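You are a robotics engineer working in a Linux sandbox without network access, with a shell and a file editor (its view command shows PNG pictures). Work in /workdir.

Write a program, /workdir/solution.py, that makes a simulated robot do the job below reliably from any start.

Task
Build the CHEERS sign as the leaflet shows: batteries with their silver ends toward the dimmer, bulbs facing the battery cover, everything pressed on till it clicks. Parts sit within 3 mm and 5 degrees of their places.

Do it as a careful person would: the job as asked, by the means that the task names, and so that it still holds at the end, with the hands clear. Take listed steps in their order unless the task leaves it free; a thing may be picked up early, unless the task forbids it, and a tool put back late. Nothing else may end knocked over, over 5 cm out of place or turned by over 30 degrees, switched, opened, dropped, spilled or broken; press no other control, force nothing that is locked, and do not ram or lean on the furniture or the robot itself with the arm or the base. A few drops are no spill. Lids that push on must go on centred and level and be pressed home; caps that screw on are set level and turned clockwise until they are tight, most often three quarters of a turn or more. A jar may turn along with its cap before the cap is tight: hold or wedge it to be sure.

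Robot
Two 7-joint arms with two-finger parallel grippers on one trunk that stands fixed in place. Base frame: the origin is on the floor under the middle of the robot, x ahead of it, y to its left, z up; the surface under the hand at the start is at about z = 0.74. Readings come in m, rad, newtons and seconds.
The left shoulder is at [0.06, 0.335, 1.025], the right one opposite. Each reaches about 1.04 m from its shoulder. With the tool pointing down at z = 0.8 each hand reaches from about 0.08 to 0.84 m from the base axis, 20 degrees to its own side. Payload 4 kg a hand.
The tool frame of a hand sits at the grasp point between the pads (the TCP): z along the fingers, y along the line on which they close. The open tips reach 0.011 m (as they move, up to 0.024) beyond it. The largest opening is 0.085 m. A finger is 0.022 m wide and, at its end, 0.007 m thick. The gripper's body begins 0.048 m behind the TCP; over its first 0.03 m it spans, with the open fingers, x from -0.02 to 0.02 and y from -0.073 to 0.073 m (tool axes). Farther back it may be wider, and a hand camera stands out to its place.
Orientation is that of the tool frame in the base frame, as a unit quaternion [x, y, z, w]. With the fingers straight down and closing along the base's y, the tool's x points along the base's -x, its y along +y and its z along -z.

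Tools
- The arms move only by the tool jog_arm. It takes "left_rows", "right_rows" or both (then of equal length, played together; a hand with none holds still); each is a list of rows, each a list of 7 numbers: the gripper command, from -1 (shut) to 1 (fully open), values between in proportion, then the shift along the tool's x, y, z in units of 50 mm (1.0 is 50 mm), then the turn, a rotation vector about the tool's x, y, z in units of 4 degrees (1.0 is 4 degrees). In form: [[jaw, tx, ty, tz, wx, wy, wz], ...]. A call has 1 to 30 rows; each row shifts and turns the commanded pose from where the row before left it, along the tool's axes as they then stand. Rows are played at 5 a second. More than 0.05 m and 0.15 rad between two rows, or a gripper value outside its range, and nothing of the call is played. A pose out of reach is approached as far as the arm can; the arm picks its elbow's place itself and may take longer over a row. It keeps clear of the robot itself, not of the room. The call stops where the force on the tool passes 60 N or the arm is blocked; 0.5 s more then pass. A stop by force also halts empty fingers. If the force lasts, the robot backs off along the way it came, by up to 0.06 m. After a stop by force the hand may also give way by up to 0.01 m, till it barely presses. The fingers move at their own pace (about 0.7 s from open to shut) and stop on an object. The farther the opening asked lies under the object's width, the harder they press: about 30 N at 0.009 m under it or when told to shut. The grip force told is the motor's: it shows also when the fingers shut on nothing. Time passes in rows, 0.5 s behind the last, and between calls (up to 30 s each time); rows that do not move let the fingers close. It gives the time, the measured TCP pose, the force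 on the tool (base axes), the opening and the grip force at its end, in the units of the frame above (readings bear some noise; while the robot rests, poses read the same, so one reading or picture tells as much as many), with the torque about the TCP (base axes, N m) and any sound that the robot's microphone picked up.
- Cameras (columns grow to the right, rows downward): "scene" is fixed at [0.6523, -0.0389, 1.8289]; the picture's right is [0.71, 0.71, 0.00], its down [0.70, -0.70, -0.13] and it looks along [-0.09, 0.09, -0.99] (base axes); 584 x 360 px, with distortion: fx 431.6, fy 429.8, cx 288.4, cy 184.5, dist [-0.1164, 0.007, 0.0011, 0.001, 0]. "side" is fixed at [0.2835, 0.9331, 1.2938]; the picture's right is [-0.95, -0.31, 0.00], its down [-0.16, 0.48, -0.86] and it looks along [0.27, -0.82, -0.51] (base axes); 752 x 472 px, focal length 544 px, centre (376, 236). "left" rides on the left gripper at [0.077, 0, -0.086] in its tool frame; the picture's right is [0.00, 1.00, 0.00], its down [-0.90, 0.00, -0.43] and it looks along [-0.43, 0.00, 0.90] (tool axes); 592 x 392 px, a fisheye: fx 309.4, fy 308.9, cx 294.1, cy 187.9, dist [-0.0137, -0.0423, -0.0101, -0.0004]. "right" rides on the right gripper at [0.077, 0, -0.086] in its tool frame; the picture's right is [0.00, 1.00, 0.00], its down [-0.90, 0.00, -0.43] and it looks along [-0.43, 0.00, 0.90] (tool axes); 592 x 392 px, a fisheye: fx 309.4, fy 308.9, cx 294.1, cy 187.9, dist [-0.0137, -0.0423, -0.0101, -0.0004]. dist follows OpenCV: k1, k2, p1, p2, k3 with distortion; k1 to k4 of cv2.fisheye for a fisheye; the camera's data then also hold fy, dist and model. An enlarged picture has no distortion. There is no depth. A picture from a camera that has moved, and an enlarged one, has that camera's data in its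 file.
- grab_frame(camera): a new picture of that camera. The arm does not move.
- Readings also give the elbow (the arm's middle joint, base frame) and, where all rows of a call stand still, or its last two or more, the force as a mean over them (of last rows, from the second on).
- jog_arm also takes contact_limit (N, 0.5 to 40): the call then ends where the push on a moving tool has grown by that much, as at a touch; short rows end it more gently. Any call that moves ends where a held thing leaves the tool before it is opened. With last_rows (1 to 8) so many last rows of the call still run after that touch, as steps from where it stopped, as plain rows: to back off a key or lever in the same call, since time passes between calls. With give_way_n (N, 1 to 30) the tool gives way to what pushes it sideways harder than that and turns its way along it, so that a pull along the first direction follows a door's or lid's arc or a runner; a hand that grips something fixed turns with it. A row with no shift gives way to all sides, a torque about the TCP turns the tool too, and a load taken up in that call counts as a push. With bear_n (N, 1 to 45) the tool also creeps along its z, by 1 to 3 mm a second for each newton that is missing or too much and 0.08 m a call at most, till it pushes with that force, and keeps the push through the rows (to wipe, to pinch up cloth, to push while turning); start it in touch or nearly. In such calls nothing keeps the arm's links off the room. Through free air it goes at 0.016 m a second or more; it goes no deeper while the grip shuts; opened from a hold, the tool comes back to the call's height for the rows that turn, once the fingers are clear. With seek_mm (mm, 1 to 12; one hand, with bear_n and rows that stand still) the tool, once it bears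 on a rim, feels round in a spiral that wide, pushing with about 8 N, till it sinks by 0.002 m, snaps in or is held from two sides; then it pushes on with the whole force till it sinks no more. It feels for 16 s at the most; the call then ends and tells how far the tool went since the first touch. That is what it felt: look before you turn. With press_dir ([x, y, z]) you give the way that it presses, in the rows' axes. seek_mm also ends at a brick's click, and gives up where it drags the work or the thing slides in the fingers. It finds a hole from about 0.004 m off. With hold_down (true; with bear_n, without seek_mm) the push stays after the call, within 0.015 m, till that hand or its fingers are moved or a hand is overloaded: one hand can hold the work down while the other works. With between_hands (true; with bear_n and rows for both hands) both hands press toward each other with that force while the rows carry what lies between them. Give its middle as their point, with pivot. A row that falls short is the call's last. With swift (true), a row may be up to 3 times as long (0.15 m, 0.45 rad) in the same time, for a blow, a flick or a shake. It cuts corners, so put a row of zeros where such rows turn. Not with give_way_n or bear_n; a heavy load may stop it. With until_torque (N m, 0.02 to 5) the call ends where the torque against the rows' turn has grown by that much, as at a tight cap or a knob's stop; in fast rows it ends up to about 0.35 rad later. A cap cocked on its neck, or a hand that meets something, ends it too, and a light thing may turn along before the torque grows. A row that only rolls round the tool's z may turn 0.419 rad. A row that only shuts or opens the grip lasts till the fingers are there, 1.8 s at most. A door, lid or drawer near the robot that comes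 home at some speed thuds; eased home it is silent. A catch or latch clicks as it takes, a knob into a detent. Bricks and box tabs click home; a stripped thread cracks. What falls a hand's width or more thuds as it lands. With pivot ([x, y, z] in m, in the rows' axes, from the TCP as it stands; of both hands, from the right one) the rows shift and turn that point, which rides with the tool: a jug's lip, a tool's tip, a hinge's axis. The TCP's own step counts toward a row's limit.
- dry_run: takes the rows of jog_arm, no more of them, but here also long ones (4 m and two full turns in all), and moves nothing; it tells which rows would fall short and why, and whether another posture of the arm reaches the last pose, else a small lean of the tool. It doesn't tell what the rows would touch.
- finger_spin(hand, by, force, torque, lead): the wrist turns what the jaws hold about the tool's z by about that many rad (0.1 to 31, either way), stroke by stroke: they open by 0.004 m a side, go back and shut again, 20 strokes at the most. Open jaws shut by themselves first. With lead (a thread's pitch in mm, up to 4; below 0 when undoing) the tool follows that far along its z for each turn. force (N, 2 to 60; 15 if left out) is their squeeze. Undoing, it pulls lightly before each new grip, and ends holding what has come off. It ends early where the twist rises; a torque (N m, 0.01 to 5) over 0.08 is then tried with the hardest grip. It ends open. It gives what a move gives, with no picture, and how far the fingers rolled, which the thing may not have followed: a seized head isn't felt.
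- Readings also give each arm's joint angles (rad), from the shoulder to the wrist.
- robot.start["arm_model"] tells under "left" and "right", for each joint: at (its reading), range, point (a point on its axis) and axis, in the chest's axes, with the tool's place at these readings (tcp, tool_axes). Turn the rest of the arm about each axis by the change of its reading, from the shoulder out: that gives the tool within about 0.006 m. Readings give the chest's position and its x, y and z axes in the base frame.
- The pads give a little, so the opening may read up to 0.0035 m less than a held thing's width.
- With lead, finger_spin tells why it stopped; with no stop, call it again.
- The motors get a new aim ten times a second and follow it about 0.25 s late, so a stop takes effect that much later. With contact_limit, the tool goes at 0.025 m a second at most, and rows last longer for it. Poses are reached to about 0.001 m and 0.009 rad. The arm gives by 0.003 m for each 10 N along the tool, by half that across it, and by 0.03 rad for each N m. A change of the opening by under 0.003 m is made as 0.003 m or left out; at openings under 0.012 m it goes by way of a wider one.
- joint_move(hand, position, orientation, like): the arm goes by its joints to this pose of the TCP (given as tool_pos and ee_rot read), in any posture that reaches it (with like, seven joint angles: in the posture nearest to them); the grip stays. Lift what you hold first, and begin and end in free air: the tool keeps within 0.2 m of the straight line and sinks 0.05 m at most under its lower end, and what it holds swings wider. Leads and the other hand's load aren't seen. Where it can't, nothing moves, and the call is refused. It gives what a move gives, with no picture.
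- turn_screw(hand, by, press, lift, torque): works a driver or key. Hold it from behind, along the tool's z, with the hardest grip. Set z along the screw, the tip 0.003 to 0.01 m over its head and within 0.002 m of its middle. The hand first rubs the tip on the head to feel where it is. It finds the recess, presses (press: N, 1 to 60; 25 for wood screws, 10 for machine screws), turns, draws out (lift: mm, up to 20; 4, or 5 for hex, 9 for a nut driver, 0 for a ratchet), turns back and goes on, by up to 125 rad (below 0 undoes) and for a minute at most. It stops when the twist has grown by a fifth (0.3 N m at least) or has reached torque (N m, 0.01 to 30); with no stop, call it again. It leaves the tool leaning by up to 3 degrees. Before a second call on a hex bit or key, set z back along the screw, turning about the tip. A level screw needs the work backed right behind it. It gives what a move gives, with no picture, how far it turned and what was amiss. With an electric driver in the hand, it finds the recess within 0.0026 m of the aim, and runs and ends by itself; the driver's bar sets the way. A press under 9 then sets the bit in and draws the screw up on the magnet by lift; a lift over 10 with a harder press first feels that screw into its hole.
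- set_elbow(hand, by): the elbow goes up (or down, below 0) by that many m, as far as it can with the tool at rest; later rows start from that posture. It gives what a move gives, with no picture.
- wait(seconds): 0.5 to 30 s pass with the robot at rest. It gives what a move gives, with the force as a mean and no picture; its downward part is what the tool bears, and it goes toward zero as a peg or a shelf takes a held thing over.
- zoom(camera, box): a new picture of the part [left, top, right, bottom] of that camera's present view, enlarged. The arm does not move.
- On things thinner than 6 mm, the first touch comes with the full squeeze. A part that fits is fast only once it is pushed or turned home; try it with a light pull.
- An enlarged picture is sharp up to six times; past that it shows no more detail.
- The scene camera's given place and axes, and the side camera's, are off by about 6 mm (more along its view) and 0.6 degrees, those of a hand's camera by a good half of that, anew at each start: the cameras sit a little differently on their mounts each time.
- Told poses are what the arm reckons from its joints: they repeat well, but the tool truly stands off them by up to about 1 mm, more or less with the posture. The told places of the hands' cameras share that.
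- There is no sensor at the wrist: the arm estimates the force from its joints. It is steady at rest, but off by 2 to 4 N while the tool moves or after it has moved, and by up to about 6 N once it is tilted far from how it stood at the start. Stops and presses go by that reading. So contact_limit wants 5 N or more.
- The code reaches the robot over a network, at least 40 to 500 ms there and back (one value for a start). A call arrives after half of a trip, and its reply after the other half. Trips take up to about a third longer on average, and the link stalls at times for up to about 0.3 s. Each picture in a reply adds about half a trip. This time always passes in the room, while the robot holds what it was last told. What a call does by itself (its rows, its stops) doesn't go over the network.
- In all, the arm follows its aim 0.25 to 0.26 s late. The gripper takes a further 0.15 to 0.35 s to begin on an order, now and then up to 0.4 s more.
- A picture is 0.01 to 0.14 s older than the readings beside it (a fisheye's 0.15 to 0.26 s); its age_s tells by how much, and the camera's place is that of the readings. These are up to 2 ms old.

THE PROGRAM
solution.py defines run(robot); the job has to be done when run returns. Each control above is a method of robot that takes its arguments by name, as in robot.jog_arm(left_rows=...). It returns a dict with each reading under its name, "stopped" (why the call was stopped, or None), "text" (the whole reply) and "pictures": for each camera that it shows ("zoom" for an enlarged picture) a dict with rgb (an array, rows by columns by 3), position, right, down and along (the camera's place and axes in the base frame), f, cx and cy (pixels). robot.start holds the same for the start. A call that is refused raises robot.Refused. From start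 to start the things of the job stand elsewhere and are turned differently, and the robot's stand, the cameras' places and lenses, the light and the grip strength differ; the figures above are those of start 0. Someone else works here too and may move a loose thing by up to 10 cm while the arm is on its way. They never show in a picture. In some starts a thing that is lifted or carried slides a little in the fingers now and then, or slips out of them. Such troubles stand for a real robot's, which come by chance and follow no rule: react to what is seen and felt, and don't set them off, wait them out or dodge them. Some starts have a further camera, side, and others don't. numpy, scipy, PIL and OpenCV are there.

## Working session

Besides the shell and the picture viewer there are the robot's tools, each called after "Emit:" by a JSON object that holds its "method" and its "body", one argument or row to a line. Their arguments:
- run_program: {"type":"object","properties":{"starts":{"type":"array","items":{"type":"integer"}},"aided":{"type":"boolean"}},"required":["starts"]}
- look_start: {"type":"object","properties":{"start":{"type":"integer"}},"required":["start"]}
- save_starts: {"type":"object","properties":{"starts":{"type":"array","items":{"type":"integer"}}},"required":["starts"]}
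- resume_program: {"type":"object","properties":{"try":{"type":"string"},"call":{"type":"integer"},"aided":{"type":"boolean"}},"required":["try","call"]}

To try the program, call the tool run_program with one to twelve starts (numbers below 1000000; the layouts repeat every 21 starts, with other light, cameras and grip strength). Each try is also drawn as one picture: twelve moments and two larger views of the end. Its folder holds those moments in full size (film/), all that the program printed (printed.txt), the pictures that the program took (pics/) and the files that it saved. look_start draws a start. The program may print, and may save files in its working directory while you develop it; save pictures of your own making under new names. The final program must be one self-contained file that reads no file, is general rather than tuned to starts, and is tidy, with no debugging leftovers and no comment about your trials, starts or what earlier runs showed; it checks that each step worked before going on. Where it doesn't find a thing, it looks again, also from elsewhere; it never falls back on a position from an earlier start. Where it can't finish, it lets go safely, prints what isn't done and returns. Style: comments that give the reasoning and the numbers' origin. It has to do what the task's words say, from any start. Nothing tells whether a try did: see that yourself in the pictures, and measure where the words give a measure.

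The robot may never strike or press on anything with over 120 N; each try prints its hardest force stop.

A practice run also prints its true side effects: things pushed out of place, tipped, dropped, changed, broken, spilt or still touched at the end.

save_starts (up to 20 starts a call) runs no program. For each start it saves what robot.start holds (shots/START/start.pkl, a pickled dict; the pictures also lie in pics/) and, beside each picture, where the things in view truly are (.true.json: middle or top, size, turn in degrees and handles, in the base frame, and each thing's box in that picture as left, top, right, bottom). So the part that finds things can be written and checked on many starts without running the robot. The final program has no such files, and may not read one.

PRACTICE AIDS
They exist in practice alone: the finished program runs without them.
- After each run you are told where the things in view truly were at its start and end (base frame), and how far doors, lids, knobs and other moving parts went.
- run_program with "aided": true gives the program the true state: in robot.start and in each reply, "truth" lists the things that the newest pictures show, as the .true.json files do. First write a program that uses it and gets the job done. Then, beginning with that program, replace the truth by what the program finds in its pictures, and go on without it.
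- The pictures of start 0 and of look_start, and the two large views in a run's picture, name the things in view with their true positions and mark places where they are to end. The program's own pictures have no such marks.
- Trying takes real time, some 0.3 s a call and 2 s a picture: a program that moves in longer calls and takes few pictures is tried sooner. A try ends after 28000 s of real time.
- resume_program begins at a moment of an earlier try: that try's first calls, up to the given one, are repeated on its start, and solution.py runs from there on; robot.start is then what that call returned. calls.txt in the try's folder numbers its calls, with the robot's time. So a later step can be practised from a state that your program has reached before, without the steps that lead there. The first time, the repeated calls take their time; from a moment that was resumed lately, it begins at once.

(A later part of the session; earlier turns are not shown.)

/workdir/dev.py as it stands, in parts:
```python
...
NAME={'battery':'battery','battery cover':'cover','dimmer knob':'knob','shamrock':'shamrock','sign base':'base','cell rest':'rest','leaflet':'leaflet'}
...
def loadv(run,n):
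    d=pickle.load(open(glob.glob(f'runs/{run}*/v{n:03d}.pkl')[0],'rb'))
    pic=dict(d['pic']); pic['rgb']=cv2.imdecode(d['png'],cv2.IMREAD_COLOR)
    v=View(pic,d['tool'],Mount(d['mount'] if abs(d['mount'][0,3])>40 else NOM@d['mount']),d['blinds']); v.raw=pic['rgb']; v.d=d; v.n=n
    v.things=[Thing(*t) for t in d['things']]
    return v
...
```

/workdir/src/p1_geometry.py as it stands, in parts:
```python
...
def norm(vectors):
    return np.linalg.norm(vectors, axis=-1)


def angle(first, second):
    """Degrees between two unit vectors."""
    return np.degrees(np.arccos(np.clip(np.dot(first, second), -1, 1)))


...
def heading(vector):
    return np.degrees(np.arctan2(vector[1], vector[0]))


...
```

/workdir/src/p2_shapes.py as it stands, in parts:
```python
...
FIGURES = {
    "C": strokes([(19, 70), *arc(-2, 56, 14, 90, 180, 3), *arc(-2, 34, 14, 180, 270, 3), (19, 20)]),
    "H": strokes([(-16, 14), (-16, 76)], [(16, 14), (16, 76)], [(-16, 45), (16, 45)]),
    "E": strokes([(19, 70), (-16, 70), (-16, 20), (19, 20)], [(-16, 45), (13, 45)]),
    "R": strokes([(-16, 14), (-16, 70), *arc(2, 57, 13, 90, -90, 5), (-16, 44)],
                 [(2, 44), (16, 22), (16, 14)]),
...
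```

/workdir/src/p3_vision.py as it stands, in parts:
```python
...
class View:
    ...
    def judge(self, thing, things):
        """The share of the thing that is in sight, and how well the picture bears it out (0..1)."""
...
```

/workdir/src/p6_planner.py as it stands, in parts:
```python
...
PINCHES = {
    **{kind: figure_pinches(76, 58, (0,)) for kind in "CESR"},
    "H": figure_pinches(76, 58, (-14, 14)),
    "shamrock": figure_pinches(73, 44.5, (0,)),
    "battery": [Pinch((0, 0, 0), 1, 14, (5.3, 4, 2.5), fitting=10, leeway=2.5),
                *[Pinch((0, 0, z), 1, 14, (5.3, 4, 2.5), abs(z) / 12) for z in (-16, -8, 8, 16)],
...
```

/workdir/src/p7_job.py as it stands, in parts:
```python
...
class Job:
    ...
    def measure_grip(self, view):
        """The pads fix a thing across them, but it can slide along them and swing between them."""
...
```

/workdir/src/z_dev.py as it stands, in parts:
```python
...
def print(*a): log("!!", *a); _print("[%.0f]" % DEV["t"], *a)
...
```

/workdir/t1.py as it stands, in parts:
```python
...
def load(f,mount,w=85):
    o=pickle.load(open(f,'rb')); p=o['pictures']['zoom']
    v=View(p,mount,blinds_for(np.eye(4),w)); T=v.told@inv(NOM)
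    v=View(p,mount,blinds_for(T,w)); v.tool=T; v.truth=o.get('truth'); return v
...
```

View /workdir/v/a.png

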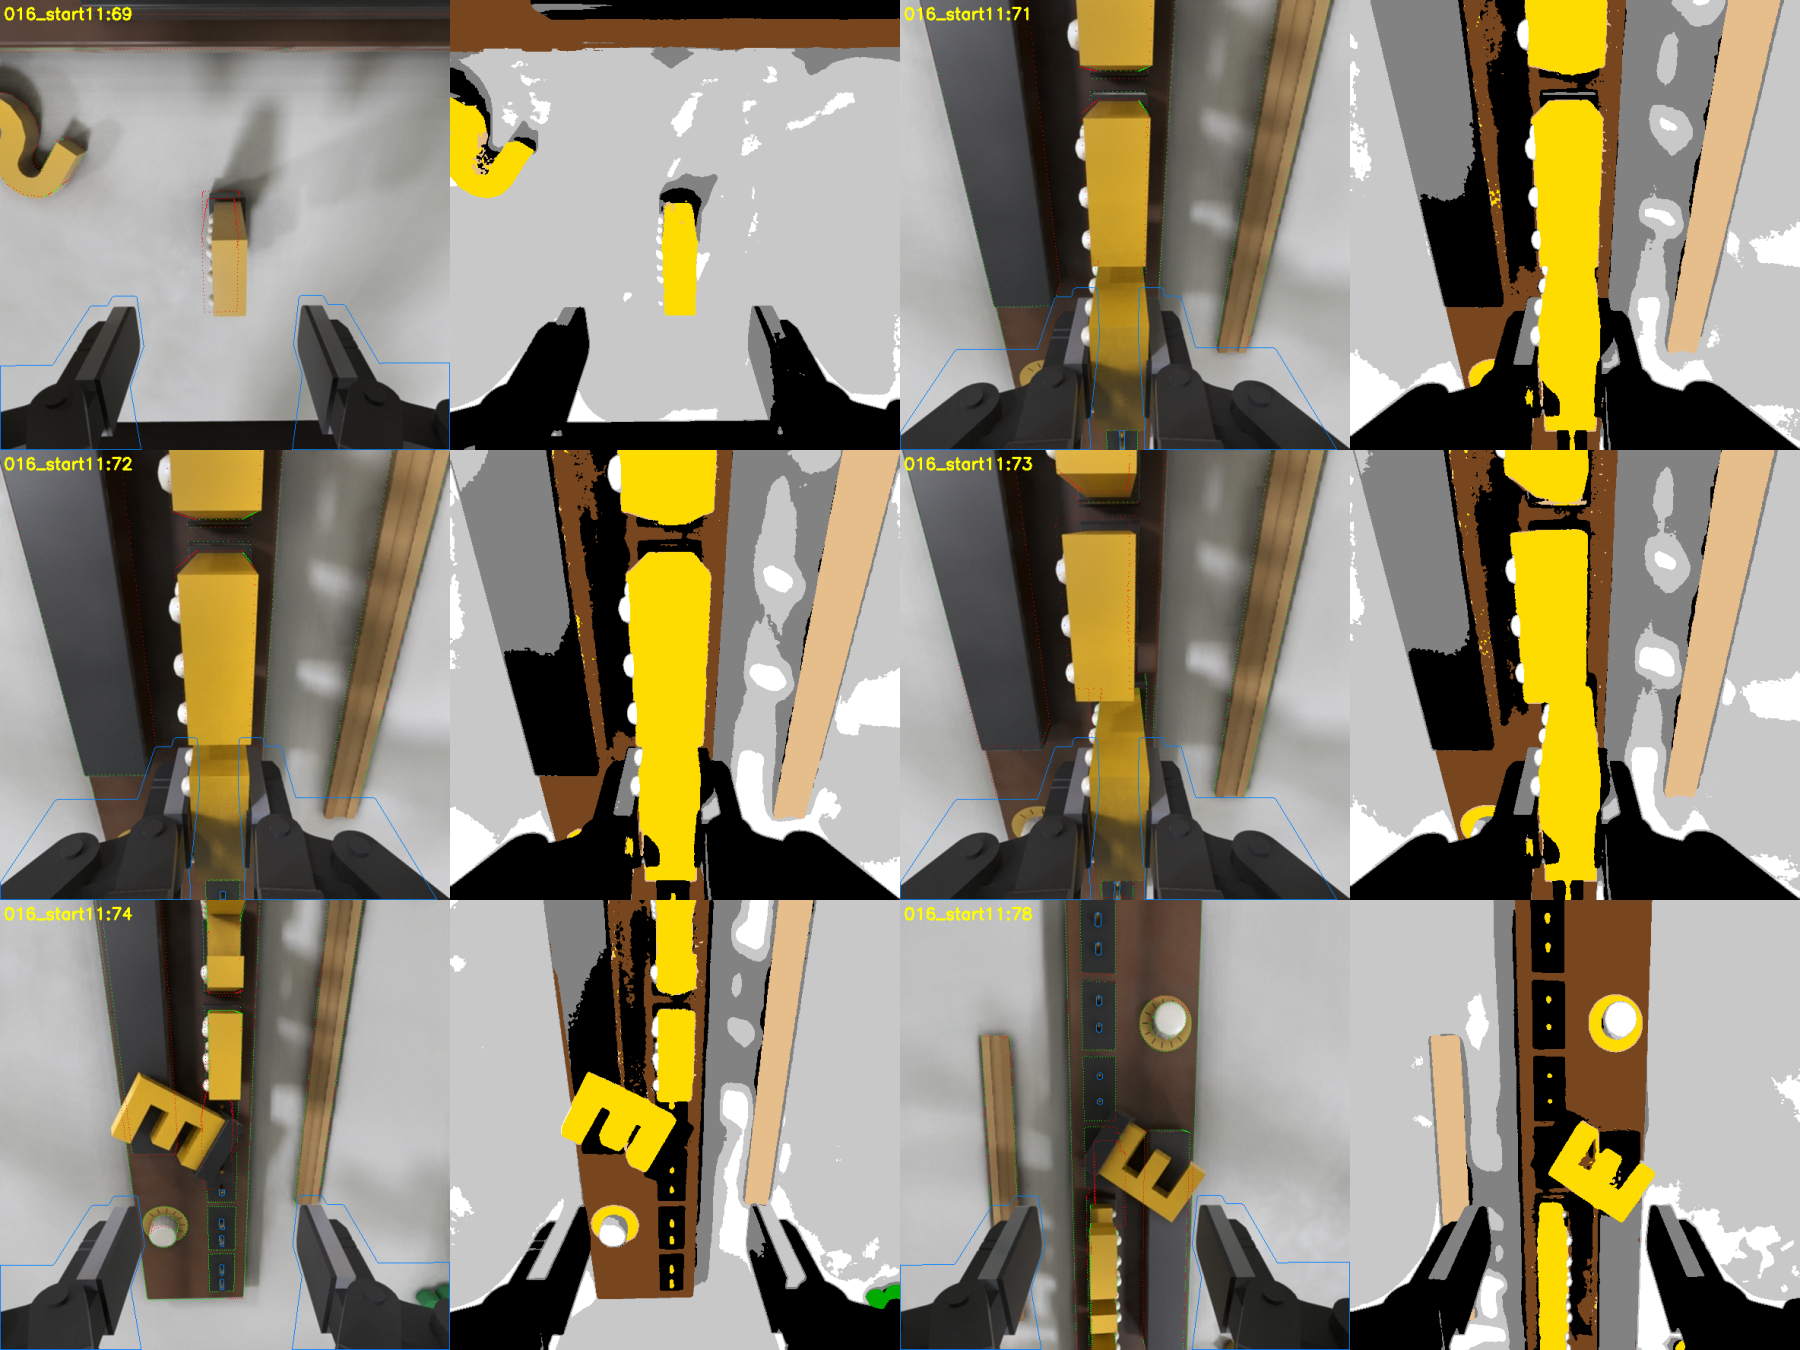

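```bash
cd /workdir && python lg.py 016_start6 700 850 all | cut -c1-190 | head -60; python lg.py 016_start9 1130 1270 all | cut -c1-190 | head -50;
```

```text
== runs/016_start6
[ 723.9] lower h 0.3 False err [-0. 0.4] [-0.1 -0.1 0.6]
[ 727.8] FIT C
[ 735.8] v51 grip [-0.3 0.4 14.5] d [-0.3 0.4 -0. ] [-0. 3. 0.] 0.35 0.95 w 17.5
[ 744.9] lower h -0.4 False err [0.2 0.2] [-0.1 0.2 -0.3]
[ 746.3] v52 grip [-0.9 0.4 14.5] d [-0.6 -0. -0. ] [-0. 1.6 0. ] 0.31 0.96 w 17.5
[ 750.5] ~ jog_arm {'contact_limit': 6} stopped in row 5 (left hand): touch
[ 750.5] lower h 10.5 False err [ 0.1 -0.6] [-0.3 -0.2 0. ]
[ 755.6] ~ jog_arm {'bear_n': 25, 'seek_mm': 3} the left tool went since the first touch: [-0.0007, 0.0, -0.0087] / stopped in row 10 (left hand): it sank and bears again
[ 755.6] press 25 {'seek_mm': 3} False [-0.7 -0.5 1.8]
[ 758.7] v53 grip [-0.9 0.3 14.5] d [-0. -0.1 0. ] [-0. 0.2 -0. ] 0.30 0.96 w 17.5
[ 763.0] ~ jog_arm {'contact_limit': 6} stopped in row 6 (left hand): touch
[ 763.0] lower h 10.7 False err [-0.1 -0.3] [ 0.2 -0. 0.2]
[ 767.5] ~ jog_arm {'bear_n': 30, 'seek_mm': 4} the left tool went since the first touch: [-0.0008, 0.0, -0.0088] / stopped in row 10 (left hand): it sank and bears again
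[ 767.5] press 30 {'seek_mm': 4} False [-0.8 -0.3 2.1]
[ 770.6] v54 grip [-0.9 0.2 14.5] d [-0. -0.1 0. ] [ 0. 0.1 -0. ] 0.31 0.96 w 17.5
[ 774.8] ~ jog_arm {'contact_limit': 6} stopped in row 6 (left hand): touch
[ 774.8] lower h 10.6 False err [-0.1 -0.2] [-0.2 0. -0.1]
[ 780.6] ~ jog_arm {'bear_n': 35, 'seek_mm': 5} the left tool went since the first touch: [0.0004, 0.0004, -0.0089] / stopped in row 10 (left hand): it sank and bears aga
[ 780.6] press 35 {'seek_mm': 5} False [ 0.6 -0. 1.6]
[ 782.3] !! Setback: the C does not click home
[ 794.6] ~ jog_arm {'contact_limit': 6} stopped in row 3 (left hand): touch
[ 794.6] lower h 26.7 False err [-0.7 0.1] [-0.2 0.2 0. ]
[ 798.4] TAKE left C [582.1 284.3 805.7] yaw -89.7 up [ 0.04 -0.01 1. ] pinch 0 slant 0 lean 0 open 32
[ 814.8] lower h -0.4 False err [ 0. -0.2] [ 0. -0.1 0. ]
[ 818.9] FIT C
[ 821.9] v56 grip [-0.5 0.1 13.7] d [-0.2 0.1 0. ] [-0. 0.5 -0. ] 0.34 0.95 w 17.5
[ 831.0] lower h -0.0 False err [-0.3 0.1] [-0.3 0.2 0.1]
[ 832.4] v57 grip [-0.9 0.1 13.7] d [-0.4 -0. 0. ] [-0. 0.9 -0. ] 0.32 0.97 w 17.5
[ 836.8] ~ jog_arm {'contact_limit': 6} stopped in row 6 (left hand): touch
[ 836.8] lower h 11.0 False err [-0.2 -0. ] [0.3 0. 0. ]
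[ 841.6] ~ jog_arm {'bear_n': 25, 'seek_mm': 3} the left tool went since the first touch: [-0.0002, -0.0011, -0.0087] / stopped in row 10 (left hand): it sank and bears a
[ 841.6] press 25 {'seek_mm': 3} False [-0.2 -1.4 2.5]
[ 844.8] v58 grip [-0.9 0.1 13.7] d [-0. 0. -0.] [-0. -0. -0.] 0.32 0.97 w 17.5
[ 848.8] ~ jog_arm {'contact_limit': 6} stopped in row 5 (left hand): touch
[ 848.8] lower h 11.1 False err [ 0.1 -0.1] [ 0.3 0. -0. ]
== runs/016_start9
[1137.9] v81 base True [-1.3 -3.1 0. 0. 0. 0. ] 0.24 0.95
[1137.9] v81 grip [-1. 0.1 14. ] d [-0.7 0.1 -0. ] [0.1 2.2 0.1] 0.39 0.94 w 17.5
[1147.6] lower h -0.4 False err [0.4 0.6] [-0.2 0.1 -0. ]
[1148.9] v82 grip [-0.6 0.1 14. ] d [ 0.4 0. -0. ] [ 0. -0.1 0. ] 0.23 0.61 w 17.5
[1152.7] ~ jog_arm {'contact_limit': 6} stopped in row 7 (left hand): touch
[1152.7] lower h 8.8 False err [ 0. -0.7] [0.1 0.1 0. ]
[1170.1] ~ jog_arm {'bear_n': 25, 'seek_mm': 3} the left tool went since the first touch: [0.0009, -0.0005, 0.0001]
[1170.1] press 25 {'seek_mm': 3} False [ 1.2 -1.1 8.1]
[1172.4] v83 grip [-0.3 0.1 14. ] d [ 0.3 -0. 0. ] [-0. -0. 0.] 0.22 0.63 w 17.5
[1175.9] ~ jog_arm {'contact_limit': 6} stopped in row 5 (left hand): touch
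[1175.9] lower h 8.7 False err [0.4 0.2] [ 0.2 -0.1 -0. ]
[1185.1] ~ jog_arm {'bear_n': 30, 'seek_mm': 4} the left tool went since the first touch: [-0.0053, 0.0007, 0.0009] / stopped in row 10 (left hand): it sank and bears aga
[1185.1] press 30 {'seek_mm': 4} False [-4.7 0.6 9.2]
[1187.5] v84 grip [-0.3 0.1 14. ] d [-0. -0. 0.] [0. 0.2 0. ] 0.25 0.71 w 17.5
[1191.2] ~ jog_arm {'contact_limit': 6} stopped in row 6 (left hand): touch
[1191.2] lower h 8.5 False err [ 0.5 -0.5] [-0.1 0.1 0.2]
[1208.6] ~ jog_arm {'bear_n': 35, 'seek_mm': 5} the left tool went since the first touch: [-0.0001, 0.0001, -0.0002]
[1208.6] press 35 {'seek_mm': 5} False [ 0.5 -0.4 8. ]
[1209.7] !! Setback: the E does not click home
[1219.9] ~ jog_arm {'contact_limit': 6} stopped in row 29 (left hand): touch
[1221.2] ~ jog_arm {'contact_limit': 6} stopped in row 3 (left hand): touch
[1221.2] lower h 34.5 False err [-0.1 -1.5] [-0.1 0.1 -0. ]
[1224.5] TAKE left E [582.8 222.5 812.5] yaw -89.6 up [ 0. -0. 1.] pinch 0 slant 0 lean -0 open 32
[1240.1] lower h 0.4 False err [-0.3 0.7] [ 0.2 0.2 -0.2]
[1243.8] FIT E
[1246.0] v86 grip [-1.9 0.2 21.3] d [-1.2 0.2 6.7] [-0. 1.1 0.1] 0.41 0.93 w 17.5
[1255.2] lower h 0.1 False err [-0. -0.3] [-0.1 0.1 -0.2]
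[1256.4] v87 grip [-2. 0.2 21.3] d [-0.2 -0. 0. ] [-0. -0.6 0. ] 0.27 0.97 w 17.5
[1260.4] lower h 0.4 False err [-0.1 -0.3] [ 0. -0.1 0.4]
[1263.1] ~ jog_arm {'bear_n': 25} heard: snap
[1263.1] press 25 {} True [ 0.5 0.3 -2.1]
[1268.5] confirmed E after 1
[1268.5] truth e letter [0.582, 0.223, 0.804] -90.0 0 mine [582.4 221.9 804. ]
[1268.5] TAKE left R [409.5 406.2 750.6] yaw 78.0 down pinch 1 slant 0 lean 0 open 61
```

```bash
cd /workdir && python lg.py 016_start7 325 460 all | cut -c1-190 | head -60; python lg.py 016_start10 345 480 all | cut -c1-190 | head -50;
```

```text
== runs/016_start7
[ 325.9] lower h 0.5 False err [ 0.5 -0.1] [0.1 0.1 0. ]
[ 327.1] v30 grip [ 1.5 0.1 17.5] d [-0.4 0.1 0. ] [ 0. -1. 0.] 0.36 0.91 w 13.9
[ 331.6] ~ jog_arm {'contact_limit': 6} stopped in row 10 (left hand): touch
[ 331.6] lower h 6.4 False err [-0.2 0.6] [-0.3 0. 0.1]
[ 334.3] ~ jog_arm {'bear_n': 25} heard: snap
[ 334.3] press 25 {} True [-0.1 0.2 0.8]
[ 339.7] confirmed battery after 1
[ 339.7] truth battery [0.581, 0.085, 0.777] -90.0 75 mine [581.5 85. 777. ]
[ 339.7] TAKE left cover [812.6 70.7 751.5] yaw 61.8 std pinch 0 slant 16 lean -16 open 45
[ 356.2] lower h 0.3 True err [0. 0.3] [-0.2 0.1 0.2]
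[ 359.9] FIT cover
[ 364.4] v33 grip [ 0.2 -0.5 19.7] d [-0. -0.5 0. ] [-0. -3.2 -0.4] 0.82 0.98 w 34.1
[ 370.0] lower h -0.2 False err [0.4 0.5] [0.1 0.1 0.3]
[ 371.2] v34 grip [ 0.2 -1.2 23.2] d [ 0. -0.7 3.6] [-0. 3.4 0.3] 0.87 0.99 w 33.6
[ 374.4] ~ jog_arm {'contact_limit': 6} stopped in row 4 (left hand): touch
[ 374.4] lower h 19.0 False err [ 0.2 -0.1] [-0.3 -0. -0.1]
[ 376.7] v35 grip [ 0.2 -1.2 23.2] d [0. 0. 0.] [-0. 0.4 0.1] 0.87 1.00 w 33.6
[ 380.2] ~ jog_arm {'contact_limit': 6} stopped in row 6 (left hand): touch
[ 380.2] lower h 19.0 False err [0.3 0.2] [-0.1 -0.1 0.1]
[ 382.6] v36 grip [ 0.2 -1.2 23.2] d [-0. 0. 0.] [-0. 0.8 0.1] 0.86 1.00 w 33.6
[ 386.2] ~ jog_arm {'contact_limit': 6} stopped in row 6 (left hand): touch
[ 386.2] lower h 19.0 False err [ 0.5 -0.1] [-0.2 -0. 0. ]
[ 387.4] !! Setback: the cover does not click home
[ 393.0] ~ jog_arm {'contact_limit': 6} stopped in row 10 (left hand): touch
[ 394.3] ~ jog_arm {'contact_limit': 6} stopped in row 3 (left hand): touch
[ 394.3] lower h 44.6 False err [ 0.1 -0.2] [ 0. 0. -0.]
[ 397.8] TAKE left cover [581.8 142.7 796.3] yaw 90.0 up [ 0. -0. 1.] pinch 0 slant 0 lean -0 open 45
[ 401.7] v37 * moved cover [581.6 142.5 777.7] yaw 90.1 up [ 0. -0. 1.] [ -0.2 -0.2 -18.6]
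[ 401.7] !! Setback: the cover lies otherwise than was thought
[ 401.7] TAKE left cover [581.6 142.5 777.7] yaw 90.1 up [ 0. -0. 1.] pinch 0 slant 0 lean -0 open 45
[ 415.9] lower h 0.1 False err [0. 0.6] [ 0.2 -0. 0.1]
[ 419.9] FIT cover
[ 421.1] v39 grip [-0.1 0.1 15.5] d [-0.7 0.1 0. ] [-0. 0.4 -0.2] 0.77 1.00 w 31.2
[ 426.7] lower h 0.1 False err [0.3 0.4] [-0.1 -0.1 -0.1]
[ 427.9] v40 grip [-0.2 -0.2 15.5] d [-0. -0.2 0. ] [0. 0.7 0. ] 0.77 1.00 w 31.2
[ 432.5] lower h 1.2 False err [ 0.3 -0.3] [-0.3 -0.1 -0. ]
[ 435.2] ~ jog_arm {'bear_n': 25} heard: snap
[ 435.2] press 25 {} True [ 0.1 -0.3 -1.2]
[ 440.2] confirmed cover after 1
[ 440.2] truth battery [0.581, 0.143, 0.777] -90.0 11 mine [581.6 142.8 777.5]
[ 440.2] TAKE right knob [697.4 -57.8 748.6] yaw -2.7 std pinch 0 slant 8 lean 0 open 36
== runs/016_start10
[ 370.0] lower h -0.5 True err [ 0.3 -0.1] [-0. -0. 0.4]
[ 374.2] FIT cover
[ 379.2] v30 grip [ 0.6 -1. 23.9] d [ 0.6 -1. 5.1] [-0. 0.1 -0.1] 0.83 1.00 w 34.1
[ 385.4] lower h 0.3 False err [-0.6 -0.2] [ 0.1 0.1 -0. ]
[ 387.0] v31 grip [ 0.4 -1.2 23.9] d [-0.1 -0.2 0. ] [-0. 1.1 -0. ] 0.83 1.00 w 34.1
[ 391.7] ~ jog_arm {'contact_limit': 6} stopped in row 7 (left hand): touch
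[ 391.7] lower h 18.1 False err [0.7 0.1] [-0.2 -0.1 0.5]
[ 394.6] v32 grip [ 0.6 -1.1 23.9] d [ 0.1 0.1 -0. ] [-0. 1.1 0. ] 0.83 1.00 w 34.1
[ 399.0] ~ jog_arm {'contact_limit': 6} stopped in row 6 (left hand): touch
[ 399.0] lower h 18.1 False err [0.8 0.3] [-0.3 0.3 0. ]
[ 402.0] v33 grip [ 0.6 -0.9 23.9] d [ 0. 0.1 -0. ] [-0. 1.3 -0. ] 0.84 1.00 w 33.6
[ 406.4] ~ jog_arm {'contact_limit': 6} stopped in row 6 (left hand): touch
[ 406.4] lower h 17.6 False err [-0.3 -0.2] [-0.3 -0.2 -0.1]
[ 407.8] !! Setback: the cover does not click home
[ 414.1] ~ jog_arm {'contact_limit': 6} stopped in row 11 (left hand): touch
[ 415.9] ~ jog_arm {'contact_limit': 6} stopped in row 4 (left hand): touch
[ 415.9] lower h 42.6 False err [0.9 0.3] [-0. -0.2 -0. ]
[ 419.9] TAKE left cover [582.2 193.7 794.7] yaw 90.1 up [-0.01 -0.01 1. ] pinch 0 slant 0 lean -0 open 45
[ 424.5] v34 * moved cover [581.4 192.6 778.1] yaw 90.4 up [-0.01 -0.01 1. ] [ -0.8 -1. -16.6]
[ 424.5] !! Setback: the cover lies otherwise than was thought
[ 424.5] TAKE left cover [581.4 192.6 778.1] yaw 90.4 up [-0.01 -0.01 1. ] pinch 0 slant 0 lean -0 open 45
[ 441.1] lower h 0.3 False err [-0.6 -0. ] [0.1 0.3 0. ]
[ 445.5] FIT cover
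[ 447.0] v36 grip [ 0. 0.3 15.7] d [ 0.1 0.3 -0. ] [ 0. -0.1 0. ] 0.74 1.00 w 31.2
[ 453.5] lower h -0.4 False err [-0.1 -0.3] [-0.1 -0. 0.1]
[ 455.0] v37 grip [-0. 0.1 15.7] d [-0.1 -0.2 0. ] [-0. 0.8 -0.1] 0.72 1.00 w 31.2
[ 460.4] lower h 1.7 False err [ 0.1 -0.1] [-0.1 0.2 0.2]
[ 463.4] ~ jog_arm {'bear_n': 25} heard: snap
[ 463.4] press 25 {} True [-0.2 0.1 -0.7]
[ 469.2] confirmed cover after 1
[ 469.2] truth battery [0.581, 0.193, 0.777] -90.0 6 mine [581.2 193.1 777.5]
[ 469.2] TAKE right knob [735. -76. 748.6] yaw 8.0 std pinch 0 slant 8 lean 0 open 36
```

```bash
cd /workdir && python lg.py 016_start6 848 900 all | cut -c1-190 | head -30; cat te.py truth.py dev.py | head -120
```

```text
== runs/016_start6
[ 848.8] ~ jog_arm {'contact_limit': 6} stopped in row 5 (left hand): touch
[ 848.8] lower h 11.1 False err [ 0.1 -0.1] [ 0.3 0. -0. ]
[ 853.9] ~ jog_arm {'bear_n': 30, 'seek_mm': 4} the left tool went since the first touch: [-0.001, -0.0012, -0.0088] / stopped in row 10 (left hand): it sank and bears ag
[ 853.9] press 30 {'seek_mm': 4} False [-0.8 -1.1 2.3]
[ 857.0] v59 grip [-1. 0.1 13.7] d [-0. -0. -0.] [-0. 0.2 -0. ] 0.31 0.97 w 17.5
[ 861.3] ~ jog_arm {'contact_limit': 6} stopped in row 6 (left hand): touch
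[ 861.3] lower h 11.0 False err [-0.4 0.3] [-0.1 -0.1 -0.1]
[ 866.1] ~ jog_arm {'bear_n': 35, 'seek_mm': 5} the left tool went since the first touch: [-0.0003, 0.0012, -0.011] / heard: snap / stopped in row 10 (left hand): it sank
[ 866.1] press 35 {'seek_mm': 5} True [-0.4 1.5 0.2]
[ 871.3] confirmed C after 1
[ 871.3] truth c letter [0.581, 0.285, 0.804] -90.0 0 mine [581. 284.8 804. ]
[ 871.3] TAKE left H [569.4 603.2 750.6] yaw 150.2 down pinch 1 slant 0 lean 0 open 61
[ 890.7] lower h -0.4 True err [-0.2 -0.2] [ 0.2 -0.1 -0.1]
[ 895.1] PUT H [405.5 349.6 750.6] yaw 150.0 down
from dev import *
for run in sys.argv[1:]:
    N=len(glob.glob(f'runs/{run}/v*.pkl'))
    for n in range(17,N+1):
        v=loadv(run,n); th=v.things
        if v.d['held']: continue
        T=v.d['truth']; T=T['things'] if isinstance(T,dict) else T
        for t in th:
            if t.seat is None and t.kind in PINCHES and v.distance(t)<230 and v.shows_whole(t):
                adjust([v],th,[sliding(t)],(6,3,1.5,1))
                c=min(T,key=lambda x:norm(np.array(x['centre'])*1000-t.middle)); e=t.middle-np.array(c['centre'])*1000
                print(run[-6:],n,v.d['side'][0],t.kind[:5].ljust(5),'err',e[:2].round(1),'yaw %4.0f slant %2.0f'%(heading(v.tool[:3,0]),slant(v.tool)),'at',t.middle[:2].round())
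import json,glob,numpy as np
def things(i):
    out=[]
    for f in sorted(glob.glob(f'shots/{i}/pics/*.true.json')):
        for t in json.load(open(f))['things']:
            if not any(t['name']==o['name'] and t['centre']==o['centre'] for o in out): out.append(t)
    return out
import pickle, json, time, sys, glob
exec(''.join(open(f).read() for f in sorted(glob.glob('src/p[1-9]_*.py'))))
np.set_printoptions(precision=2,suppress=True,linewidth=170)
NAME={'battery':'battery','battery cover':'cover','dimmer knob':'knob','shamrock':'shamrock','sign base':'base','cell rest':'rest','leaflet':'leaflet'}
def tthing(t):
    n=NAME.get(t['name']) or t['name'][0].upper()
    T=shift(*np.array(t['centre'])*1000)@turn('z',t['yaw'])
    if n=='leaflet': return Thing(n,shift(t['centre'][0]*1000,t['centre'][1]*1000,740)@turn('z',t['yaw'])@shift(y=-96))
    if n in FIGURES and t['tilt']>45: T=T@turn('x',t['tilt'])
    if n=='battery': T=T@turn('y',90)
    else: T=T@shift(z=-t['size'][2]*500)
    if n=='base': T[2,3]=740
    return Thing(n,T)
def overlay(view,things,scale=1):
    im=np.clip(view.rgb*190,0,255).astype(np.uint8)[:,:,::-1].copy()
    im=cv2.resize(im,None,fx=scale,fy=scale,interpolation=cv2.INTER_CUBIC)
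    d=view.drawing(things)
    for m,col in((view.blind,(255,0,255)),(d[0]==UNKNOWN,(255,128,0))):
        cs,_=cv2.findContours(m.astype(np.uint8),cv2.RETR_LIST,cv2.CHAIN_APPROX_NONE)
        cv2.drawContours(im,[c*scale for c in cs],-1,col,1)
    for t in things:
        P,N,C=view.rim(t,things,d); px=view.pixels(P,t.pose); e=view.edges(px,N,C,3)
        for p,x in zip(px,e): cv2.circle(im,tuple(np.round((p+.5)*scale-.5).astype(int).tolist()),1 if scale>1 else 0,(0,255,0) if abs(x)<1.5 else (0,0,255),-1)
    return im
PAL=np.array([(200,200,200),(0,220,255),(0,170,0),(255,60,0),(0,0,0),(30,70,120),(255,255,255),(130,130,130),(140,190,230),(0,150,200),(0,0,255),(255,0,255)],np.uint8)
def blinds_for(T,w): return [carry(T,block(*b)) for b in finger_boxes(w,fingertip(w))+hand_boxes(w,fingertip(w))[:3]]
def loadv(run,n):
    d=pickle.load(open(glob.glob(f'runs/{run}*/v{n:03d}.pkl')[0],'rb'))
    pic=dict(d['pic']); pic['rgb']=cv2.imdecode(d['png'],cv2.IMREAD_COLOR)
    v=View(pic,d['tool'],Mount(d['mount'] if abs(d['mount'][0,3])>40 else NOM@d['mount']),d['blinds']); v.raw=pic['rgb']; v.d=d; v.n=n
    v.things=[Thing(*t) for t in d['things']]
    return v
def desc(t):
    up = t.pose[2, :3]
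    yaw = heading(t.pose[:3, 2] if t.kind == 'battery' else t.pose[:3, 0])
    return "%s %s yaw %.1f up %s" % (t.kind, t.middle, yaw, np.array2string(up, precision=2))
def grid(ims,cols,out,width=None):
    if width: ims=[cv2.resize(i,(width,int(width*i.shape[0]/i.shape[1])),interpolation=cv2.INTER_AREA) for i in ims]
    while len(ims)%cols: ims=ims+[np.zeros_like(ims[0])]
    cv2.imwrite(out,np.vstack([np.hstack(ims[i:i+cols]) for i in range(0,len(ims),cols)]))
def load008(s,ns=range(1,17)):
    M=pickle.load(open('mounts008.pkl','rb'))[s]; mounts={k:Mount(NOM@p) for k,p in M.items()}; vs=[]
    for n in ns:
        d=pickle.load(open(f'runs/008_start{s}/v{n:03d}.pkl','rb'))
        pic=dict(d['pic']); pic['rgb']=cv2.imdecode(d['png'],cv2.IMREAD_COLOR)
        v=View(pic,d['tool'],mounts[d['side']],d['blinds']); v.raw=pic['rgb']; v.d=d; v.n=n; vs.append(v)
    return vs,[Thing(*t) for t in d['things']]
ST=[1,2,3,4,6,7,8,9,10,11,12]
CN='TABLE YELLOW GREEN BLUE BLACK BROWN CREAM GREY TAN BRASS RED UNKNOWN'.split()
NOM=shift(77,0,-86)@turn('y',-25.45)@turn('z',90)
```

```bash
cd /workdir && ls runs | tr '\n' ' '; cat > tg.py <<'E'
# in-hand estimates against the truth
from dev import *
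import types
def truth_of(v,t):
    T=v.d['truth']; T=T['things'] if isinstance(T,dict) else T
    T=[x for x in T if (NAME.get(x['name']) or x['name'][0].upper())==t.kind]
    return min(T,key=lambda x:norm(np.array(x['centre'])*1000-t.middle)) if T else None
if __name__=='__main__':
  for run in sys.argv[1:]:
    N=len(glob.glob(f'runs/{run}/v*.pkl'))
    for n in range(17,N+1):
        d=pickle.load(open(f'runs/{run}/v{n:03d}.pkl','rb'))
        if not d['held'] or not d['truth']: continue
        i,g,m=d['held']; kind=d['things'][i][0]
        if kind not in FIGURES or abs(m[2]-50)>1: continue
        v=loadv(run,n); th=v.things; t=th[i]; t.pose=v.tool@g; p0=t.pose; m0=t.middle
        job=types.SimpleNamespace(held=types.SimpleNamespace(thing=t,grip=g,pinch=PINCHES[kind][0],arm=types.SimpleNamespace(pose=v.tool,width=v.d['width'])),table=types.SimpleNamespace(things=th))
        Job.measure_grip(job,v)
        c=truth_of(v,t)
        if not c: continue
        C=np.array(c['centre'])*1000
        print(run[-7:],n,kind[:2],'true tilt',c['tilt'],'yaw',c['yaw'],'| before tilt %.1f err'%angle(p0[:3,2],(0,0,1)),(m0-C).round(1),'| after tilt %.1f yaw %.1f err'%(angle(t.pose[:3,2],(0,0,1)),heading(t.pose[:3,0])),(t.middle-C).round(1),'%.2f %.2f'%v.judge(t,th))
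E
export OMP_NUM_THREADS=1; python tg.py 016_start6 016_start9 016_start11 016_start7
```

```text
002_start0 003_start0 004_start0 005_start0 006_start0 007_start0 008_start1 008_start10 008_start11 008_start12 008_start2 008_start3 008_start4 008_start5 008_start6 008_start7 008_start8 008_start9 009_start0 010_start0 011_start0 012_start0 013_start0 013_start1 013_start2 013_start3 013_start4 013_start5 014_start1 015_start0 016_start10 016_start11 016_start6 016_start7 016_start8 016_start9 _start6 43 sh true tilt 0 yaw -90.0 | before tilt 0.2 err [ 0.3 -0.2  0.2] | after tilt 0.5 yaw -89.8 err [ 0.4 -0.1  0.3] 0.32 0.97
_start6 44 sh true tilt 0 yaw -90.0 | before tilt 0.4 err [0.7 0.3 0.8] | after tilt 0.6 yaw -89.8 err [0.7 0.2 0.8] 0.27 0.97
_start6 51 C true tilt 0 yaw -91.0 | before tilt 0.0 err [ 0.2  0.9 -0.3] | after tilt 3.0 yaw -90.0 err [-0.2  0.6 -0.3] 0.35 0.95
_start6 52 C true tilt 3 yaw -91.0 | before tilt 0.2 err [-0.5  0.1 -0.6] | after tilt 1.6 yaw -90.0 err [-0.5  0.4 -0.5] 0.31 0.96
_start6 53 C true tilt 3 yaw -91.0 | before tilt 1.8 err [-0.3  0.6 -0.4] | after tilt 2.0 yaw -89.7 err [-0.2  0.6 -0.4] 0.30 0.96
_start6 54 C true tilt 3 yaw -90.0 | before tilt 1.5 err [ 0.1 -0.  -0.7] | after tilt 1.5 yaw -89.5 err [ 0.2 -0.  -0.7] 0.31 0.96
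_start6 56 C true tilt 2 yaw -90.0 | before tilt 0.3 err [ 0.3 -0.2 -0.1] | after tilt 0.8 yaw -89.6 err [ 0.1 -0.1 -0.1] 0.34 0.95
_start6 57 C true tilt 3 yaw -90.0 | before tilt 0.3 err [-0.3 -0.6  0.3] | after tilt 1.2 yaw -89.5 err [-0.2 -0.3  0.3] 0.32 0.97
_start6 58 C true tilt 3 yaw -90.0 | before tilt 1.1 err [-0.4 -0.3  0.3] | after tilt 1.1 yaw -89.6 err [-0.4 -0.3  0.3] 0.32 0.97
_start6 59 C true tilt 3 yaw -90.0 | before tilt 1.1 err [-0.3  0.3  0. ] | after tilt 1.3 yaw -89.6 err [-0.3  0.3  0. ] 0.31 0.97
_start6 66 H true tilt 0 yaw -89.0 | before tilt 0.2 err [0.  0.2 0.2] | after tilt 0.7 yaw -89.3 err [0.1 0.4 0.2] 0.38 0.94
_start6 67 H true tilt 1 yaw -90.0 | before tilt 0.4 err [-0.4  0.4  0.1] | after tilt 0.4 yaw -89.5 err [-0.3  0.3  0.1] 0.31 0.97
_start6 72 E true tilt 0 yaw -90.0 | before tilt 0.3 err [-0.3 -0.8  0.7] | after tilt 1.7 yaw -89.6 err [-0.3 -1.4  0.7] 0.39 0.94
_start6 73 E true tilt 2 yaw -89.0 | before tilt 0.3 err [ 0.4 -1.4  0.6] | after tilt 0.3 yaw -89.0 err [ 0.5 -1.2  0.6] 0.19 0.85
_start6 80 E true tilt 0 yaw -89.0 | before tilt 0.1 err [-0.4 -1.1 -0.4] | after tilt 1.5 yaw -89.0 err [-0.3 -1.3 -0.4] 0.38 0.94
_start6 81 E true tilt 2 yaw -90.0 | before tilt 0.4 err [-0.  -2.2  0. ] | after tilt 0.6 yaw -89.5 err [ 0.  -2.4  0. ] 0.22 0.88
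_start6 86 R true tilt 0 yaw -90.0 | before tilt 0.2 err [-0.1 -0.5  0.5] | after tilt 1.1 yaw -89.6 err [-0.2  0.1  0.5] 0.34 0.96
_start6 87 R true tilt 1 yaw -89.0 | before tilt 0.4 err [0.2 0.5 0.3] | after tilt 0.4 yaw -89.0 err [0.2 0.3 0.3] 0.31 0.97
_start6 94 S true tilt 0 yaw -89.0 | before tilt 0.1 err [0.1 0.2 0.4] | after tilt 2.8 yaw -89.3 err [ 0.3 -0.2  0.4] 0.33 0.97
_start6 95 S true tilt 3 yaw -90.0 | before tilt 0.1 err [ 1.2 -0.3  0.5] | after tilt 0.7 yaw -89.8 err [ 1.1 -0.3  0.5] 0.28 0.97
_start6 102 sh true tilt 0 yaw -90.0 | before tilt 0.3 err [0.8 0.1 0.6] | after tilt 0.8 yaw -89.5 err [0.8 0.  0.6] 0.32 0.97
_start6 103 sh true tilt 1 yaw -90.0 | before tilt 0.3 err [0.7 0.1 0.9] | after tilt 0.6 yaw -90.0 err [0.7 0.1 0.9] 0.29 0.97
_start9 45 sh true tilt 0 yaw -90.0 | before tilt 0.1 err [-0.1  0.4  0.5] | after tilt 0.3 yaw -90.2 err [-0.2  0.1  0.5] 0.31 0.97
_start9 46 sh true tilt 0 yaw -89.0 | before tilt 0.1 err [-0.2  0.2  0.5] | after tilt 0.0 yaw -89.8 err [-0.2  0.2  0.5] 0.31 0.97
_start9 53 C true tilt 0 yaw -89.0 | before tilt 0.2 err [-0.8  1.7 -0.2] | after tilt 1.1 yaw -90.0 err [-0.7  0.5 -0.2] 0.34 0.96
_start9 54 C true tilt 1 yaw -90.0 | before tilt 0.2 err [-0.7  0.3  0.5] | after tilt 0.3 yaw -90.4 err [-0.6  0.3  0.5] 0.31 0.98
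_start9 59 H true tilt 0 yaw -90.0 | before tilt 0.2 err [-0.3 -0.9 -0.1] | after tilt 1.8 yaw -90.2 err [-0.2 -0.7 -0.1] 0.33 0.79
_start9 60 H true tilt 1 yaw -90.0 | before tilt 0.2 err [-0.4 -0.4  0.1] | after tilt 0.7 yaw -89.7 err [-0.4 -0.8  0.1] 0.23 0.98
_start9 70 E true tilt 0 yaw -90.0 | before tilt 0.2 err [ 0.2 -1.9  0.1] | after tilt 1.8 yaw -90.2 err [ 0.4 -1.9  0.1] 0.38 0.88
_start9 71 E true tilt 2 yaw -90.0 | before tilt 0.3 err [ 0.3 -1.1 -0. ] | after tilt 0.4 yaw -89.9 err [ 0.4 -1.3 -0. ] 0.19 0.80
_start9 81 E true tilt 0 yaw -90.0 | before tilt 0.2 err [ 0.1 -1.7 -0.3] | after tilt 2.3 yaw -90.1 err [ 0.2 -1.9 -0.3] 0.38 0.91
_start9 82 E true tilt 2 yaw -90.0 | before tilt 0.2 err [-0.2 -1.7  7.1] | after tilt 0.3 yaw -90.1 err [-0.2 -1.3  7. ] 0.23 0.62
_start9 83 E true tilt 2 yaw -90.0 | before tilt 0.6 err [ 0.4 -2.   6.6] | after tilt 0.6 yaw -89.9 err [ 0.4 -1.7  6.6] 0.25 0.57
_start9 84 E true tilt 5 yaw -90.0 | before tilt 4.5 err [-0.7 -1.5  6.5] | after tilt 4.5 yaw -89.9 err [-0.2 -1.2  0.3] 0.25 0.82
_start9 86 E true tilt 0 yaw -90.0 | before tilt 0.1 err [-0.6  0.   7.4] | after tilt 1.2 yaw -90.3 err [-0.4 -0.9  0.7] 0.41 0.93
_start9 87 E true tilt 1 yaw -90.0 | before tilt 0.2 err [ 0.3 -1.5  0.4] | after tilt 0.7 yaw -90.3 err [ 0.3 -1.8  0.4] 0.28 0.89
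_start9 94 R true tilt 0 yaw -91.0 | before tilt 0.2 err [0.  0.8 0.1] | after tilt 0.4 yaw -90.3 err [0.3 0.1 0. ] 0.37 0.92
_start9 95 R true tilt 0 yaw -91.0 | before tilt 0.1 err [-0.1 -0.4  0.7] | after tilt 1.6 yaw -90.1 err [-0.1 -0.4  0.6] 0.30 0.75
_start9 100 S true tilt 1 yaw -90.0 | before tilt 0.1 err [0.2 1.  0.1] | after tilt 0.8 yaw -90.0 err [0.1 1.1 0.1] 0.35 0.97
_start9 101 S true tilt 1 yaw -90.0 | before tilt 0.2 err [ 0.2  1.  -0.1] | after tilt 0.5 yaw -90.0 err [ 0.2  1.  -0.1] 0.29 0.97
_start9 108 sh true tilt 0 yaw -90.0 | before tilt 0.2 err [0.1 0.1 0.5] | after tilt 0.8 yaw -90.3 err [0.2 0.5 0.5] 0.33 0.98
_start9 109 sh true tilt 0 yaw -90.0 | before tilt 0.3 err [-0.   1.   0.6] | after tilt 0.4 yaw -90.1 err [-0.   0.9  0.6] 0.28 0.98
start11 46 sh true tilt 0 yaw -89.0 | before tilt 0.1 err [-0.1 -0.9  0.7] | after tilt 0.2 yaw -89.9 err [-0.2 -0.9  0.7] 0.30 0.97
start11 47 sh true tilt 0 yaw -89.0 | before tilt 0.4 err [-0.5 -0.7  0.5] | after tilt 0.4 yaw -89.8 err [-0.4 -0.8  0.5] 0.31 0.98
start11 52 C true tilt 0 yaw -90.0 | before tilt 0.2 err [-0.5  0.7  0.1] | after tilt 1.1 yaw -90.1 err [-0.3 -0.2  0.1] 0.32 0.97
start11 53 C true tilt 1 yaw -90.0 | before tilt 0.0 err [-0.9 -0.5  0.6] | after tilt 0.4 yaw -90.3 err [-0.9 -0.6  0.6] 0.31 0.95
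start11 58 H true tilt 0 yaw -89.0 | before tilt 0.2 err [-0.9  1.5 -0.3] | after tilt 0.4 yaw -89.4 err [-0.9  1.9 -0.3] 0.37 0.95
start11 59 H true tilt 1 yaw -90.0 | before tilt 0.4 err [-0.5  1.7  0.1] | after tilt 0.5 yaw -89.8 err [-0.5  1.6  0.1] 0.32 0.97
start11 64 E true tilt 0 yaw -90.0 | before tilt 0.2 err [-0.2 -2.1 -0.3] | after tilt 2.3 yaw -90.0 err [-0.1 -2.6 -0.3] 0.34 0.84
start11 65 E true tilt 2 yaw -90.0 | before tilt 0.5 err [-1.1 -2.1  0.2] | after tilt 0.5 yaw -90.0 err [-1.  -2.5  0.3] 0.25 0.60
start11 70 E true tilt 0 yaw -90.0 | before tilt 0.2 err [-1.1 -2.4  0.1] | after tilt 3.6 yaw -89.9 err [-1.  -2.8  0.1] 0.37 0.91
start11 71 E true tilt 3 yaw -90.0 | before tilt 0.2 err [-1.  -3.  -0.2] | after tilt 0.1 yaw -90.0 err [-1.  -3.4 -0.2] 0.25 0.65
start11 72 E true tilt 3 yaw -90.0 | before tilt 0.1 err [-0.6 -2.6 -0.6] | after tilt 0.1 yaw -90.0 err [-0.7 -2.7 -0.6] 0.13 0.69
start11 73 E true tilt 3 yaw -90.0 | before tilt 0.2 err [-0.8 -3.7 -0.2] | after tilt 0.7 yaw -90.1 err [-0.7 -3.5 -0.2] 0.30 0.89
_start7 49 sh true tilt 0 yaw -90.0 | before tilt 0.1 err [-0.1 -0.1  0.3] | after tilt 0.1 yaw -89.7 err [0.  0.3 0.3] 0.38 0.97
_start7 50 sh true tilt 0 yaw -90.0 | before tilt 0.2 err [ 0.6  0.1 -0.1] | after tilt 0.3 yaw -90.2 err [ 0.4  0.4 -0.1] 0.32 0.97
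_start7 57 C true tilt 0 yaw -89.0 | before tilt 0.2 err [-0.1  0.7 -0.1] | after tilt 0.6 yaw -89.8 err [-0.   0.4 -0.1] 0.35 0.97
_start7 58 C true tilt 1 yaw -89.0 | before tilt 0.3 err [ 0.   0.2 -0.2] | after tilt 0.4 yaw -89.8 err [-0.   0.2 -0.2] 0.28 0.96
_start7 63 H true tilt 0 yaw -90.0 | before tilt 0.0 err [ 0.4 -0.5 -0.2] | after tilt 1.9 yaw -90.0 err [ 0.4 -0.8 -0.2] 0.36 0.86
_start7 64 H true tilt 1 yaw -90.0 | before tilt 0.3 err [ 0.2 -0.7  0.5] | after tilt 0.1 yaw -90.1 err [ 0.2 -1.4  0.5] 0.22 0.87
_start7 71 E true tilt 0 yaw -91.0 | before tilt 0.2 err [ 0.7 -1.7  0.4] | after tilt 2.4 yaw -90.3 err [ 0.7 -2.   0.4] 0.37 0.93
_start7 72 E true tilt 2 yaw -90.0 | before tilt 0.0 err [ 0.  -1.6 -0.1] | after tilt 0.1 yaw -90.2 err [ 0.1 -1.8 -0. ] 0.19 0.85
_start7 79 E true tilt 0 yaw -91.0 | before tilt 0.1 err [-0.2 -1.9 -0.1] | after tilt 1.3 yaw -90.5 err [-0.5 -1.7 -0.1] 0.39 0.90
_start7 80 E true tilt 1 yaw -91.0 | before tilt 0.0 err [-0.  -0.9 -0.5] | after tilt 0.5 yaw -90.6 err [ 0.1 -1.3 -0.6] 0.35 0.95
_start7 85 R true tilt 0 yaw -90.0 | before tilt 0.0 err [ 0.  -0.4  0.4] | after tilt 0.2 yaw -90.3 err [-0.  -0.6  0.4] 0.35 0.92
_start7 86 R true tilt 1 yaw -90.0 | before tilt 0.5 err [ 0.4 -0.5  0. ] | after tilt 0.5 yaw -89.9 err [ 0.5 -0.9 -0. ] 0.22 0.83
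_start7 93 S true tilt 0 yaw -90.0 | before tilt 0.3 err [-0.3 -0.2 -0.1] | after tilt 0.7 yaw -90.2 err [-0.5 -0.2 -0.1] 0.33 0.97
_start7 94 S true tilt 0 yaw -90.0 | before tilt 0.3 err [-0.7  0.4 -0.5] | after tilt 1.0 yaw -90.2 err [-0.7  0.4 -0.5] 0.30 0.97
_start7 101 sh true tilt 1 yaw -90.0 | before tilt 0.3 err [0.4 0.6 0.3] | after tilt 0.8 yaw -90.0 err [0.8 0.  0.3] 0.42 0.93
_start7 102 sh true tilt 1 yaw -90.0 | before tilt 0.1 err [ 0.5 -0.8  0.9] | after tilt 0.1 yaw -90.0 err [ 0.5 -0.9  0.9] 0.24 0.90
```

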